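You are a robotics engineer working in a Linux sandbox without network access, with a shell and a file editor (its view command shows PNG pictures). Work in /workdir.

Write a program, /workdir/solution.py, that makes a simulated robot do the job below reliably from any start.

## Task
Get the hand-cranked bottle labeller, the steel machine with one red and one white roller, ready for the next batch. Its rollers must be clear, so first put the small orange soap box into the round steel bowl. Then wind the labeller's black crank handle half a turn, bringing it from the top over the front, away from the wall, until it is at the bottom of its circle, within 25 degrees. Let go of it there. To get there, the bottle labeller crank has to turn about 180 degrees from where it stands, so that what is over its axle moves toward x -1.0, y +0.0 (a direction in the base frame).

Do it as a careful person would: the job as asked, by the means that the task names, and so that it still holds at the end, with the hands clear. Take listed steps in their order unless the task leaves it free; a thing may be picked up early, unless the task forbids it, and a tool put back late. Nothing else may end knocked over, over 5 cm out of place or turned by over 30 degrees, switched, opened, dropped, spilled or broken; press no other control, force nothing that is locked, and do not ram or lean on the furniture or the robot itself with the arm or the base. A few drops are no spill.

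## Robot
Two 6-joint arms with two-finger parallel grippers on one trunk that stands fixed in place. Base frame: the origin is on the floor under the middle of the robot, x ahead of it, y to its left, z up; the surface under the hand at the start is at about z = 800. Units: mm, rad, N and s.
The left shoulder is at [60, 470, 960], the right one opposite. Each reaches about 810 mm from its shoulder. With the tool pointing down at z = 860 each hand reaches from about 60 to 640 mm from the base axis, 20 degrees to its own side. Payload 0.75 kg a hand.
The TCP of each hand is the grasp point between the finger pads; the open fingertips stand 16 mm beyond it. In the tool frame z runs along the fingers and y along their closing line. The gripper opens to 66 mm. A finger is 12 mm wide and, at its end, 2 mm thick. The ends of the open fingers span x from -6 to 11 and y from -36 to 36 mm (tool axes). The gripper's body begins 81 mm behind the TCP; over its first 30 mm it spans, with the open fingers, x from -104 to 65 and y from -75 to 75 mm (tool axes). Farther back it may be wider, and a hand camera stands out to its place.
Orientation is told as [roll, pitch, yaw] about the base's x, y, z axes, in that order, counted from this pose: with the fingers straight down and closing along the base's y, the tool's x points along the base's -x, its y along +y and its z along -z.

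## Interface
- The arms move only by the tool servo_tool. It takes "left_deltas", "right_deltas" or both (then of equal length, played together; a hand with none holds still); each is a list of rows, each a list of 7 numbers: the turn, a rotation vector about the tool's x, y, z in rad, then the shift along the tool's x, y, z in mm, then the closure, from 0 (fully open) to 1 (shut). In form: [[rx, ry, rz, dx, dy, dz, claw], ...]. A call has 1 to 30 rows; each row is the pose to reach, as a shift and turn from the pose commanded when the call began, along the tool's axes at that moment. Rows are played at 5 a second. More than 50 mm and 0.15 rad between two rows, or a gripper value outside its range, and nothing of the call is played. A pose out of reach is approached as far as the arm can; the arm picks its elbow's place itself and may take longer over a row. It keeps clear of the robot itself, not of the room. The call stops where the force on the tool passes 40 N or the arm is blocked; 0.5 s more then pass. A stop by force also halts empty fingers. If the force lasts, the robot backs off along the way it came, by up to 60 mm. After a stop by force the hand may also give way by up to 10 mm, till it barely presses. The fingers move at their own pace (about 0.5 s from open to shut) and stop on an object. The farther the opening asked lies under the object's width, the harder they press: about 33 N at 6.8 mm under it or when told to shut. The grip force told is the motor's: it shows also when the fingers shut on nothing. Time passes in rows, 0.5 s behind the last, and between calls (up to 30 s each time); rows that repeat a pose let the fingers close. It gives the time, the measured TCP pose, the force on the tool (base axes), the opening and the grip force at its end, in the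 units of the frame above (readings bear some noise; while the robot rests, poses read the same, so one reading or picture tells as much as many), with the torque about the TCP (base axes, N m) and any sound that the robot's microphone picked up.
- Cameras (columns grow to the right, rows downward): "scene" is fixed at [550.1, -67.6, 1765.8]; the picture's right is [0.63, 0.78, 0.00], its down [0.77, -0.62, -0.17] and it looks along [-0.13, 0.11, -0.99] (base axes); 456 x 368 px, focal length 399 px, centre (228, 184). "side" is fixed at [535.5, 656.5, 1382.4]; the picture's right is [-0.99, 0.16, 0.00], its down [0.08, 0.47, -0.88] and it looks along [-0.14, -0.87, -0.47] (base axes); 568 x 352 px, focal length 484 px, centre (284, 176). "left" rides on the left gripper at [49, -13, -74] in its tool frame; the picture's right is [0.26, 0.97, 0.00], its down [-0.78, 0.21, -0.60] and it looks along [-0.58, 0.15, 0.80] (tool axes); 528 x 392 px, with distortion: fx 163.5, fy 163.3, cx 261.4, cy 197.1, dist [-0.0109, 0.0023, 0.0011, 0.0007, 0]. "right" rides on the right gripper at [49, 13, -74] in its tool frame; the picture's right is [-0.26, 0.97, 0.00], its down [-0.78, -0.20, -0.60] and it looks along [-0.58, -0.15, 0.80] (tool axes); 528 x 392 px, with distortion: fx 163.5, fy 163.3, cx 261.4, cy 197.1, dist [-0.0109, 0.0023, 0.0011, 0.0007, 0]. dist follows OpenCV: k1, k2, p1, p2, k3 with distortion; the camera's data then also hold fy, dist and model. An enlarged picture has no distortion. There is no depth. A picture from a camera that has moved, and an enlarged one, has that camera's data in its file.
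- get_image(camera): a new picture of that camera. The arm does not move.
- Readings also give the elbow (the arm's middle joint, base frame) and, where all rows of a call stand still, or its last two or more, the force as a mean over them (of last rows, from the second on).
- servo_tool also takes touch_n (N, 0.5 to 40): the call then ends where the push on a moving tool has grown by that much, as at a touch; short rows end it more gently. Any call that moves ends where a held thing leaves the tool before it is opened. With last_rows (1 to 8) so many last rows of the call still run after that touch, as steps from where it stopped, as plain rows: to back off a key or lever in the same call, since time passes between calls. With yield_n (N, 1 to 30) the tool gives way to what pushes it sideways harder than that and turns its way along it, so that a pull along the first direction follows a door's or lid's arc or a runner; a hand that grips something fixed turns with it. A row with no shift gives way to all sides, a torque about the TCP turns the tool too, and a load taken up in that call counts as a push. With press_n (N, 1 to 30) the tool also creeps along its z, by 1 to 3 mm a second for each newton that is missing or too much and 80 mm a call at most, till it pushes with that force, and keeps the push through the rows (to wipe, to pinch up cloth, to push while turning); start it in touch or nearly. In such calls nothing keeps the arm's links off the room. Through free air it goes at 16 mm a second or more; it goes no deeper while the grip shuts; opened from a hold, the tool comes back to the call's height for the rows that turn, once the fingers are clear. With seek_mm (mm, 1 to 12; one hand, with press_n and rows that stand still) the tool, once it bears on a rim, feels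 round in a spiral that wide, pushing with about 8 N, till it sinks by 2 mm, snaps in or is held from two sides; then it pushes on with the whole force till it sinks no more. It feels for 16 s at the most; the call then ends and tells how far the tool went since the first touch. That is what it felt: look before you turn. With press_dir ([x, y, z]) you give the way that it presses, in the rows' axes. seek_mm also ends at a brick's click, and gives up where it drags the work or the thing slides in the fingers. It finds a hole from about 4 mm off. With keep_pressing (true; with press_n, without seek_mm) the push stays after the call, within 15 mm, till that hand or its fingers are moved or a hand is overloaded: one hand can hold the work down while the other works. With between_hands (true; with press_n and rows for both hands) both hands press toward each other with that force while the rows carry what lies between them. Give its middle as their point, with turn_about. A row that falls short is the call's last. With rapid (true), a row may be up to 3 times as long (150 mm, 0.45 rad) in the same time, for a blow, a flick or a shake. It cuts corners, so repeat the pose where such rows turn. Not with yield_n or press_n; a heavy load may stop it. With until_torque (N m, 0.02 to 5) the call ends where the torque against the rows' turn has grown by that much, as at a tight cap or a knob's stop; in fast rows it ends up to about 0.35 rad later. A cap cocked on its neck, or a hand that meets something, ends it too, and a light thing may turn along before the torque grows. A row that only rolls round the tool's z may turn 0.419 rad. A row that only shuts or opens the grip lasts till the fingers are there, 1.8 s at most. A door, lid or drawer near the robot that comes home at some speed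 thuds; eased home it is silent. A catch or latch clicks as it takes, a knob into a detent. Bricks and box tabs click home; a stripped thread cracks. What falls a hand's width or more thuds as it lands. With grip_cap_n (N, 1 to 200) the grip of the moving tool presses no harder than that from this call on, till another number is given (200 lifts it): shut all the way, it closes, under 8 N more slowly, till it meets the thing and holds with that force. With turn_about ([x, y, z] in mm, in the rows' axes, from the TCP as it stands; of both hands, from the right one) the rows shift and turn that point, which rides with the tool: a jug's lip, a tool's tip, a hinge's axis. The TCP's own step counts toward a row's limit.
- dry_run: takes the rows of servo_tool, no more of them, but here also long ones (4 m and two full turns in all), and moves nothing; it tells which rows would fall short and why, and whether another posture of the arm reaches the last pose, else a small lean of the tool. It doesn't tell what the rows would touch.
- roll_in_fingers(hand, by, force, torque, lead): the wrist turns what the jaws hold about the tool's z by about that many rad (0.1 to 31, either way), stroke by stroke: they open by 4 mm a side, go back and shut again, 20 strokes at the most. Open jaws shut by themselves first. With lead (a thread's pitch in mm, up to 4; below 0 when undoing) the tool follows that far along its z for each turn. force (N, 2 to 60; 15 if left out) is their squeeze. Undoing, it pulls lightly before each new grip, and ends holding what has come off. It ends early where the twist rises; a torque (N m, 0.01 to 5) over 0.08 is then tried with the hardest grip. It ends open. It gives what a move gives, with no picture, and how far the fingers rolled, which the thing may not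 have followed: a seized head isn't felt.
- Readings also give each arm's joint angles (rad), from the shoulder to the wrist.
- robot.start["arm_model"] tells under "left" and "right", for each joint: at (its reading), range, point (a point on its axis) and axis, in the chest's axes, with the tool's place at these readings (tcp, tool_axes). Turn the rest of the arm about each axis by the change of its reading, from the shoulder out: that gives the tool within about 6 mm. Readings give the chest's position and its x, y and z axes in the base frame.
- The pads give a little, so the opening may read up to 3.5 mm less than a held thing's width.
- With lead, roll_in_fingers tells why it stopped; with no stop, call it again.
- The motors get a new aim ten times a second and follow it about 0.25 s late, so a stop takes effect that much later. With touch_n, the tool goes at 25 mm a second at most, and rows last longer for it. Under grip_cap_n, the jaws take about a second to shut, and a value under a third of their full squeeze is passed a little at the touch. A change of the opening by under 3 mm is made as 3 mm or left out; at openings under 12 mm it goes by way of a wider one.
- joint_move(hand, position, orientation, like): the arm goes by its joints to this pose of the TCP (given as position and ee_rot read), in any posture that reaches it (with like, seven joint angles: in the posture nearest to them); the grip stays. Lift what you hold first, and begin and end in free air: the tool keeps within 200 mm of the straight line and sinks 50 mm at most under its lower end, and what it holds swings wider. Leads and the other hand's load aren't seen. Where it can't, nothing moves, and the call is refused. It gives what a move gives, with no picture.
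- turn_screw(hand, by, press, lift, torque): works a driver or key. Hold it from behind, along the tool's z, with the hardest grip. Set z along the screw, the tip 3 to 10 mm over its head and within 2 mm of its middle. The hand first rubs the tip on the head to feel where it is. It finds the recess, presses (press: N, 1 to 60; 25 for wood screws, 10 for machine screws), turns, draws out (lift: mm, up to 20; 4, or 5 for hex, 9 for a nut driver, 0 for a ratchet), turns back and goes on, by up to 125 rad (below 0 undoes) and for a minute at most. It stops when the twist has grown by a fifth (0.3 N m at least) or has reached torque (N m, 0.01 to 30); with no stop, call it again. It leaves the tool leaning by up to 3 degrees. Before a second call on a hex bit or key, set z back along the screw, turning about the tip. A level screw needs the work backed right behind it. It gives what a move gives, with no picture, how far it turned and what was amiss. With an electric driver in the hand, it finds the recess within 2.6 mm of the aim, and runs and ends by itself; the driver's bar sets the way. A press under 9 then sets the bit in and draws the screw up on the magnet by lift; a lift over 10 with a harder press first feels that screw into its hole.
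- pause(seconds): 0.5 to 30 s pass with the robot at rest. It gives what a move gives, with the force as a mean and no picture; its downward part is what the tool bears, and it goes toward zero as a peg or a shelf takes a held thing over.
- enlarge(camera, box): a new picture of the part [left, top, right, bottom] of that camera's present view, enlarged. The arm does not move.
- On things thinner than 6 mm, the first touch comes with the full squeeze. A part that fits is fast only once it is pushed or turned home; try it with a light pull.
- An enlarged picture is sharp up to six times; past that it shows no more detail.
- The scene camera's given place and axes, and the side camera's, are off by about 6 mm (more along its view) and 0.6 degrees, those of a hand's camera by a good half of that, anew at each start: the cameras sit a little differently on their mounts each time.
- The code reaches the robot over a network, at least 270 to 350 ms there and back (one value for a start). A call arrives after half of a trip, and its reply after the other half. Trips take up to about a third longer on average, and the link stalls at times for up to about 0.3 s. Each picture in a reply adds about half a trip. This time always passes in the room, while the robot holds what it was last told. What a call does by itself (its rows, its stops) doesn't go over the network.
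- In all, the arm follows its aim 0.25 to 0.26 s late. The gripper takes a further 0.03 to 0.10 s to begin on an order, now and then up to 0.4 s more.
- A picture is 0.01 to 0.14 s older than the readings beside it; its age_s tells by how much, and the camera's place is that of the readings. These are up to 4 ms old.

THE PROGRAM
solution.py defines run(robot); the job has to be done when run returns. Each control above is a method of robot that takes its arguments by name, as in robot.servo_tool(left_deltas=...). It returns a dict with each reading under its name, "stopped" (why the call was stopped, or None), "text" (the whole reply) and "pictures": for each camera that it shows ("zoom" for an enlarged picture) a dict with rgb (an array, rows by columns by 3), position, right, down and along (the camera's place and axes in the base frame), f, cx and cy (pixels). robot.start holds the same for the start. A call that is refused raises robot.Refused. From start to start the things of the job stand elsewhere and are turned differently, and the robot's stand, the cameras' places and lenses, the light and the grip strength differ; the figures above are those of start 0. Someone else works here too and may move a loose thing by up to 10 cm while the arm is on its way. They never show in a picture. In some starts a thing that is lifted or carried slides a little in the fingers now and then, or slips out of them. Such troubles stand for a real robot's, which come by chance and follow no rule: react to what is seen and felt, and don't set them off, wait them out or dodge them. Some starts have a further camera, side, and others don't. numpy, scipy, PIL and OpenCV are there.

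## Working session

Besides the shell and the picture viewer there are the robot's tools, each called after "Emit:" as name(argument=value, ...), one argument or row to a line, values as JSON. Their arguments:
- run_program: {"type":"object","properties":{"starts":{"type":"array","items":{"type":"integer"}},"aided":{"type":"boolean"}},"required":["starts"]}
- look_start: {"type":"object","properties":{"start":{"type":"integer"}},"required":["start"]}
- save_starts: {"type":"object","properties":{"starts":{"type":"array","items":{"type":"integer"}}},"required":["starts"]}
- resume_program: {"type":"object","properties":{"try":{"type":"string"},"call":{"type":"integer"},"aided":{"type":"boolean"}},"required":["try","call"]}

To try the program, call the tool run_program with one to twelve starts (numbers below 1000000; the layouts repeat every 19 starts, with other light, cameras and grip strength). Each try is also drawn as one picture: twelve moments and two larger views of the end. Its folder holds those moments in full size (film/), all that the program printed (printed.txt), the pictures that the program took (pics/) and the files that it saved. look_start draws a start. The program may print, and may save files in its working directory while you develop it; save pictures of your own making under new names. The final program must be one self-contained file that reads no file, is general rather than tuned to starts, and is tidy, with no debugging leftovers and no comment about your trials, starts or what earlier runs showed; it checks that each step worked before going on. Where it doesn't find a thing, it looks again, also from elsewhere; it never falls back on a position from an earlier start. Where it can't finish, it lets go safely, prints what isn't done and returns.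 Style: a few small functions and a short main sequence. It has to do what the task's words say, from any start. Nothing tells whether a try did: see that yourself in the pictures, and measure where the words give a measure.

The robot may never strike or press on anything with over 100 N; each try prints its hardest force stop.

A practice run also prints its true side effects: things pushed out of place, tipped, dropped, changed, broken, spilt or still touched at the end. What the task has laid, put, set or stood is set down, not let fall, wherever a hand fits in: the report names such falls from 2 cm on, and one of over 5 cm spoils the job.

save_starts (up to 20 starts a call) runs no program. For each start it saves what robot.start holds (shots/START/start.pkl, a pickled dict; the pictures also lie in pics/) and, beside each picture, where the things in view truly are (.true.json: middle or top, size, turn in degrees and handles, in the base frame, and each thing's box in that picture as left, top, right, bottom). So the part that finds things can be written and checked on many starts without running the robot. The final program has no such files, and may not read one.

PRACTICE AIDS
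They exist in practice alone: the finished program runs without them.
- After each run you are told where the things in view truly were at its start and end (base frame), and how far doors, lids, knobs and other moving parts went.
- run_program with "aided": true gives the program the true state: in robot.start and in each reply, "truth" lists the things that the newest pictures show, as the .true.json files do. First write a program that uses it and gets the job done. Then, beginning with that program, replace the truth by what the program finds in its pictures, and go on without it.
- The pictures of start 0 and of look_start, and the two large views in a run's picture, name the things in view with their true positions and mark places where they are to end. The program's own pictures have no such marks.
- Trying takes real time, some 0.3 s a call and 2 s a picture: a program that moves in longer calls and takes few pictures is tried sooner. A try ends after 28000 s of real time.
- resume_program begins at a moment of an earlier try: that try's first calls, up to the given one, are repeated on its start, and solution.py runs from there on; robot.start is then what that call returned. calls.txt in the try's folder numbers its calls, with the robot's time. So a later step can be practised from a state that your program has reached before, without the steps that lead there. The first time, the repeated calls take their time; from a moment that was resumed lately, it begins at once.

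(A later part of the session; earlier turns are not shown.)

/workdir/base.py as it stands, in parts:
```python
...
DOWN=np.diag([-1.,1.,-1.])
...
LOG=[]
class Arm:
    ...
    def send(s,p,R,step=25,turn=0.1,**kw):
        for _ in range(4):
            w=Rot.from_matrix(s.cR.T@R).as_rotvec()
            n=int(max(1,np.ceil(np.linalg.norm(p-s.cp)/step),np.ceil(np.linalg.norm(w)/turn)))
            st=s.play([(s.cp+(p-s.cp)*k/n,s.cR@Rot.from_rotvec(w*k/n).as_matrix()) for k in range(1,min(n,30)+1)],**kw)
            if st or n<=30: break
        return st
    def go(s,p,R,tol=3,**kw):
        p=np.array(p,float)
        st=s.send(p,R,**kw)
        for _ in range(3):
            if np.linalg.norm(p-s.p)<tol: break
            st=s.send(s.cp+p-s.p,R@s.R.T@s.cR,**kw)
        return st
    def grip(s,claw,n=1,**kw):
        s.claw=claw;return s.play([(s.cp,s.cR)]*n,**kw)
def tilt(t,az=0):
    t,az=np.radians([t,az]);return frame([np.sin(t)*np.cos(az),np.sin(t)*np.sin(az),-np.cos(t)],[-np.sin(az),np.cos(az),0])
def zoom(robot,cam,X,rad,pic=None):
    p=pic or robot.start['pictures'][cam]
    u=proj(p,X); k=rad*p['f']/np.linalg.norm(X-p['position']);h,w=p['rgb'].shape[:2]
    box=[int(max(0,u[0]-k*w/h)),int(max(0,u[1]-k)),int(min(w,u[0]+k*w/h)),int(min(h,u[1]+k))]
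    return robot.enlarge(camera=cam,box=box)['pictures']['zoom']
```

```bash
cd /workdir && cat kin.py m.py col.py && ls runs shots shots/0 shots/0/pics && cat shots/0/pics/*scene*.true.json | head -120
```

```text
import numpy as np,pickle
from scipy.spatial.transform import Rotation as Rot
from scipy.optimize import least_squares
S=pickle.load(open('/workdir/shots/0/start.pkl','rb'))
AM=S['arm_model']; CH=np.array([0,0,960.])
def fk(h,q,pts=False):
    m=AM[h];R=np.eye(3);t=np.zeros(3);P=[]
    for i in range(7):
        a=np.array(m['axis'][i]);p=np.array(m['point'][i])
        P.append(R@p+t+CH)
        if i==2: continue
        r=Rot.from_rotvec(a/np.linalg.norm(a)*(q[i]-m['at'][i])).as_matrix()
        t=t+R@(p-r@p);R=R@r
    out=(R@np.array(m['tcp'])+t+CH,R@np.array(m['tool_axes']).T)
    return out+(np.array(P),) if pts else out
def ik(h,p,R,q0=None):
    m=AM[h];q0=np.array(m['at'] if q0 is None else q0);idx=[0,1,3,4,5,6]
    lo,hi=np.array(m['range'])[idx].T
    def f(x):
        q=q0.copy();q[idx]=x;pp,RR=fk(h,q)
        return np.r_[pp-p,200*Rot.from_matrix(RR@R.T).as_rotvec()]
    r=least_squares(f,np.clip(q0[idx],lo+1e-3,hi-1e-3),bounds=(lo,hi))
    q=q0.copy();q[idx]=r.x
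    return q,np.linalg.norm(r.fun)
def frame(z,y):
    z=np.array(z,float);z/=np.linalg.norm(z);y=np.array(y,float);y-=z*(y@z);y/=np.linalg.norm(y)
    return np.c_[np.cross(y,z),y,z]
if __name__=='__main__':
    np.set_printoptions(precision=2,suppress=True,linewidth=150)
    for e in (0.035,0.1,0.2,0.3,0.4,0.5,0.6,0.8):
        q=np.array(AM['left']['at']);q[3]=e;p,R,P=fk('left',q,True);print(e,np.linalg.norm(P[5]-P[1]),np.linalg.norm(p-P[5]))
    for t in (45,50,55,60,70):
        t_=np.radians(t);R=frame([np.sin(t_),0,-np.cos(t_)],[0,1,0])
        q,e=ik('right',np.array([657,-80,934]),R);print('box',t,q,round(e,1),fk('right',q,True)[2][3])
    for a in (25,35,45,55):
      for p in (15,25,35):
        a_,p_=np.radians([a,p]);z=np.array([np.cos(p_)*np.cos(a_),-np.cos(p_)*np.sin(a_),-np.sin(p_)])
        for sg in (1,):
            R=frame(z,sg*np.cross(z,[0,1,0]))
            s=''
            for th in (0,90,180):
                th=np.radians(th);q,e=ik('left',np.array([698-53*np.sin(th),68,875+53*np.cos(th)]),R);s+=f' {q[[0,1,3,4,5,6]]} {e:.0f}'
            print(a,p,R[:,0],s)
import sys,cv2,numpy as np
# m.py out ncols scale files...
out,n,sc=sys.argv[1],int(sys.argv[2]),float(sys.argv[3])
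ims=[]
for f in sys.argv[4:]:
    im=cv2.imread(f); im=cv2.resize(im,None,fx=sc,fy=sc,interpolation=cv2.INTER_CUBIC if sc>1 else cv2.INTER_AREA)
    cv2.putText(im,'/'.join(f.split('/')[-3::2])[-34:],(4,14),0,0.45,(0,255,0),1); ims.append(im)
H=max(i.shape[0] for i in ims);W=max(i.shape[1] for i in ims)
ims=[np.pad(i,((0,H-i.shape[0]),(0,W-i.shape[1]),(0,0))) for i in ims]
while len(ims)%n: ims.append(ims[0]*0)
cv2.imwrite(out,np.vstack([np.hstack(ims[r:r+n]) for r in range(0,len(ims),n)]))
import pickle,json,numpy as np,cv2
from base import proj
def tr(i):
    T={}
    for c in ('scene','side','left','right'):
        for t in json.load(open(f'shots/{i}/pics/000_{c}.true.json'))['things']: T.setdefault(t['name'],t)
    return T
if __name__=='__main__':
  ims=[]
  for i in range(0,39):
    s=pickle.load(open(f'shots/{i}/start.pkl','rb'));p=s['pictures']['scene'];T=tr(i)
    x0,y0,x1,y1=[t for t in json.load(open(f'shots/{i}/pics/000_scene.true.json'))['things'] if 'soap box' in t['name']][0]['box']
    L=np.log(cv2.GaussianBlur(p['rgb'].astype(np.float32),(0,0),0.7)+4);u=L[...,0]-L[...,1];v=L[...,1]-L[...,2]
    def at(X,r=2):
        a,b=proj(p,X).astype(int);sl=np.s_[max(b-r,0):b+r+1,max(a-r,0):a+r+1];return '%.2f %.2f %3d'%(np.median(u[sl]),np.median(v[sl]),np.median(p['rgb'][sl][...,0]))
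    b=np.array(T['picked soap box']['centre']);w=np.array(T['steel wash bowl']['centre'])
    sl=np.s_[max(y0,0):y1,x0:x1];m=(u[sl]>0.4)&(v[sl]>0.25)&(u[sl]<0.9)
    print(i,'box %.2f %.2f %3d'%(np.median(u[sl][m]),np.median(v[sl][m]),np.median(p['rgb'][sl][...,0][m])),'| wood',at([b[0]-130,b[1]-170,800],5),'| bowl',at([w[0],w[1],809],5),'| red %.2f'%np.percentile(u[sl],98))
runs:
003_start10
004_start10
005_start0
006_start0
006_start1
006_start11
006_start13
006_start3
006_start5

shots:
0
1
10
11
12
13
14
15
16
17
18
19
2
20
21
22
23
24
25
26
27
28
29
3
30
31
32
33
34
35
36
37
38
4
5
6
7
8
9

shots/0:
pics
start.pkl

shots/0/pics:
000_left.json
000_left.png
000_left.true.json
000_right.json
000_right.png
000_right.true.json
000_scene.json
000_scene.png
000_scene.true.json
000_side.json
000_side.png
000_side.true.json
{"time_s": 0.0, "things": [{"name": "picked soap box", "centre": [678.0, -80.0, 917.0], "size": [85.0, 32.0, 60.0], "yaw": 180.0, "tilt": 2, "foot_top_z": [886.0, 949.0], "box": [243, 288, 284, 335]}, {"name": "steel wash bowl", "centre": [411.0, 0.0, 838.0], "size": [180.0, 176.0, 75.0], "yaw": 119.0, "tilt": 0, "foot_top_z": [800.0, 875.0], "box": [172, 151, 251, 231]}, {"name": "bottle labeller crank", "centre": [698.0, -51.0, 886.0], "handles": [[698.0, 57.0, 928.0]], "moves": "turns", "axis": [0.0, -1.0, 0.0], "pivot": [698.0, -80.0, 875.0], "now": 0.0, "shut_open": [0.0, 360.0], "box": [235, 263, 333, 345]}, {"name": "unstamped soap bar", "centre": [399.0, -210.0, 812.0], "size": [76.0, 52.0, 24.0], "yaw": -90.0, "tilt": 0, "foot_top_z": [800.0, 824.0], "box": [121, 228, 159, 264]}, {"name": "unstamped soap bar", "centre": [399.0, -295.0, 812.0], "size": [76.0, 52.0, 24.0], "yaw": -90.0, "tilt": 0, "foot_top_z": [800.0, 824.0], "box": [92, 252, 130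, 288]}, {"name": "unstamped soap bar", "centre": [399.0, -380.0, 812.0], "size": [76.0, 52.0, 24.0], "yaw": -90.0, "tilt": 0, "foot_top_z": [800.0, 824.0], "box": [62, 275, 101, 312]}]}
```

View /workdir/start0/pics/000_scene.png

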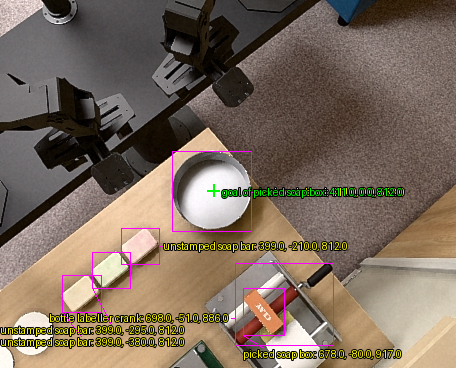

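View /workdir/start0/pics/000_side.png

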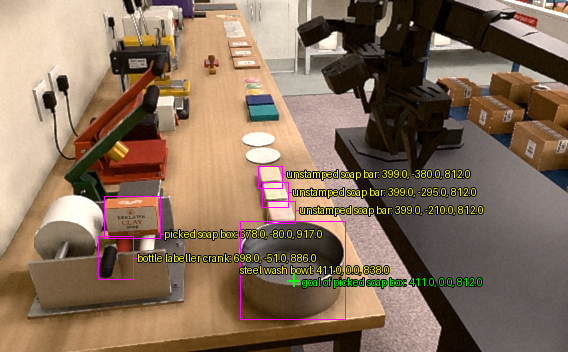

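```bash
cd /workdir && cat > dump.py <<'E'
import pickle,sys,cv2,numpy as np
# dump.py run tags... -> v/a.png
def load(run): return pickle.load(open(f'runs/{run}/out.pkl','rb'))
if __name__=='__main__':
    ims=[]
    for run in sys.argv[1].split(','):
        out,_=load(run)
        for o in out:
            if o[0] in sys.argv[2:]:
                im=cv2.resize(np.ascontiguousarray(o[5]['rgb'][...,::-1]),(528,392));cv2.putText(im,run+' '+o[0],(4,14),0,0.45,(0,255,0),1);ims.append(im);print(run,o[0],o[5]['rgb'].shape,round(o[5]['f']),list(o[5].keys()))
    while len(ims)%3: ims.append(ims[0]*0)
    cv2.imwrite('v/a.png',np.vstack([np.hstack(ims[r:r+3]) for r in range(0,len(ims),3)]))
E
python dump.py 006_start0 scenez box_pre box_prez box_shut over h_pre h_prez h_back h_backz
```

```text
006_start0 scenez (368, 456, 3) 1214 ['position', 'right', 'down', 'along', 'f', 'cx', 'cy', 'age_s', 'rgb']
006_start0 box_pre (392, 528, 3) 164 ['position', 'right', 'down', 'along', 'f', 'cx', 'cy', 'fy', 'dist', 'model', 'age_s', 'rgb']
006_start0 box_prez (393, 528, 3) 458 ['position', 'right', 'down', 'along', 'f', 'cx', 'cy', 'age_s', 'rgb']
006_start0 box_shut (392, 528, 3) 164 ['position', 'right', 'down', 'along', 'f', 'cx', 'cy', 'fy', 'dist', 'model', 'age_s', 'rgb']
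006_start0 over (392, 528, 3) 164 ['position', 'right', 'down', 'along', 'f', 'cx', 'cy', 'fy', 'dist', 'model', 'age_s', 'rgb']
006_start0 h_pre (392, 528, 3) 164 ['position', 'right', 'down', 'along', 'f', 'cx', 'cy', 'fy', 'dist', 'model', 'age_s', 'rgb']
006_start0 h_prez (393, 528, 3) 350 ['position', 'right', 'down', 'along', 'f', 'cx', 'cy', 'age_s', 'rgb']
006_start0 h_back (392, 528, 3) 164 ['position', 'right', 'down', 'along', 'f', 'cx', 'cy', 'fy', 'dist', 'model', 'age_s', 'rgb']
006_start0 h_backz (393, 528, 3) 427 ['position', 'right', 'down', 'along', 'f', 'cx', 'cy', 'age_s', 'rgb']
```

View /workdir/v/a.png

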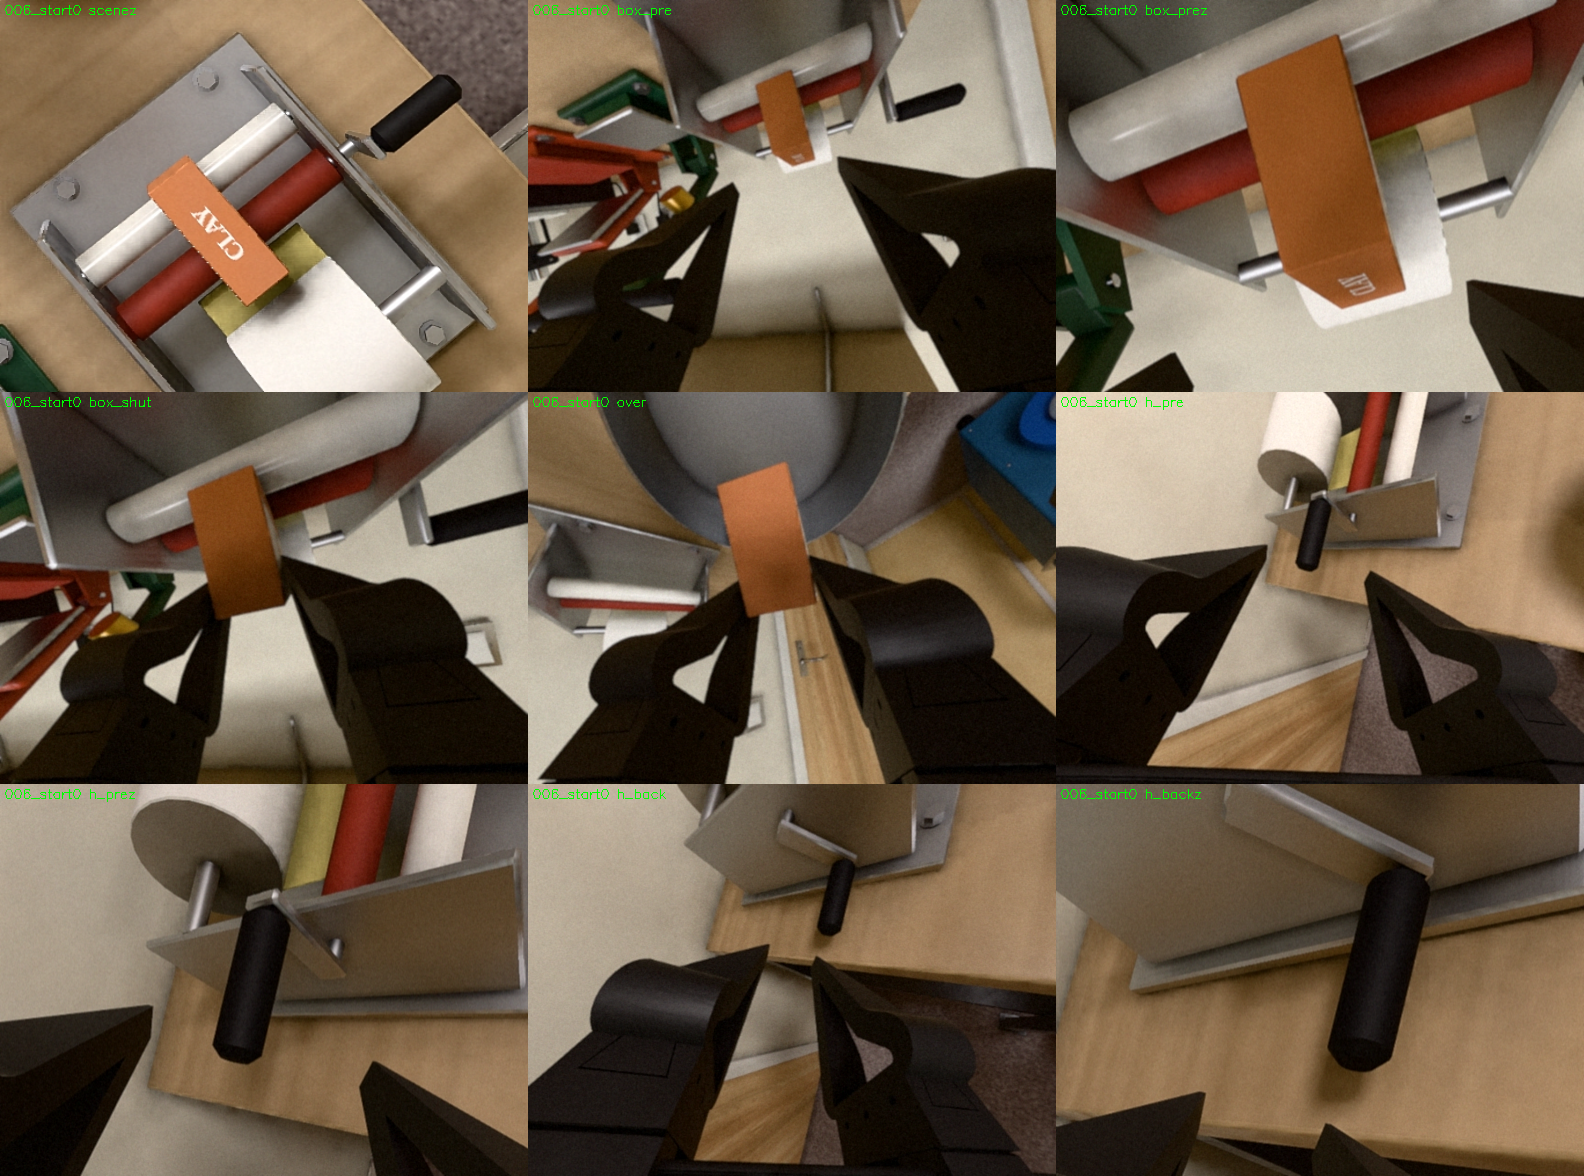

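```bash
cd /workdir && cat > exp_box.py <<'E'
def run(robot):
    out=[]
    try: main(robot,out)
    finally: pickle.dump((out,LOG),open('out.pkl','wb'))
def main(robot,out):
    T={t['name']:t for t in robot.start['truth']}
    B,W='picked soap box','steel wash bowl'
    def keep(tag,a,r,cam):
        T.update({t['name']:t for t in r['truth']});out.append((tag,a.side,a.p,a.R,a.w,r['pictures'][cam],r['truth']));return r['pictures'][cam]
    def say(tag):
        T.update({t['name']:t for t in a.r['truth']})
        print(tag,a.r['t'],'w',a.w,'box',[int(v) for v in T[B]['centre']],T[B]['yaw'],T[B]['tilt'],'bowl',[int(v) for v in T[W]['centre'][:2]],a.r['stopped'] or '')
    def snap(a,tag,X=None):
        p=keep(tag,a,robot.get_image(camera=a.side),a.side);say(tag)
        if X is not None: out.append((tag+'z',a.side,a.p,a.R,a.w,zoom(robot,a.side,X,110,p),list(T.values())))
    box=np.array(T[B]['centre'])
    a=Arm(robot,'right' if box[1]<0 else 'left')
    sh=np.array([60,-470 if box[1]<0 else 470]);say('start')
    out.append(('scenez',a.side,a.p,a.R,a.w,zoom(robot,'scene',box+[10,30,0],130),list(T.values())))
    R=tilt(56);g=box+[-24,0,20]
    a.go(g-80*R[:,2],R);snap(a,'box_pre',box)
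    keep('scene1',a,robot.get_image(camera='scene'),'scene')
    box=np.array(T[B]['centre']);g=box+[-24,0,22]
    a.go(g-35*R[:,2],R);keep('box_near',a,robot.get_image(camera=a.side),a.side)
    a.go(g,R,step=10)
    a.grip(1,grip_cap_n=20);snap(a,'box_shut')
    a.send(a.cp+[-5,0,55],R,step=8);say('lift')
    bowl=np.array(T[W]['centre'])
    d=bowl[:2]-sh;az=np.degrees(np.arctan2(d[1],d[0]));d=np.r_[d/np.linalg.norm(d),0]
    R=tilt(33,az);p=np.r_[bowl[:2],0]+d*5
    a.go(p+[0,0,965],R,step=15);snap(a,'over')
    keep('scene2',a,robot.get_image(camera='scene'),'scene')
    bowl=np.array(T[W]['centre']);p=np.r_[bowl[:2],0]+d*5
    a.go(p+[0,0,900],R,step=10)
    a.send(a.cp+[0,0,-40],a.cR,step=5);say('down')
    a.grip(0.35);a.grip(0.1)
    a.send(a.cp+[0,0,130]-30*d,a.cR,step=15);snap(a,'up')
    a.send(np.array([300,sh[1]*0.6,1080]),DOWN)
    keep('scene3',a,robot.get_image(camera='scene'),'scene')
E
cat base.py exp_box.py > solution.py
```

```text
(no output)
```

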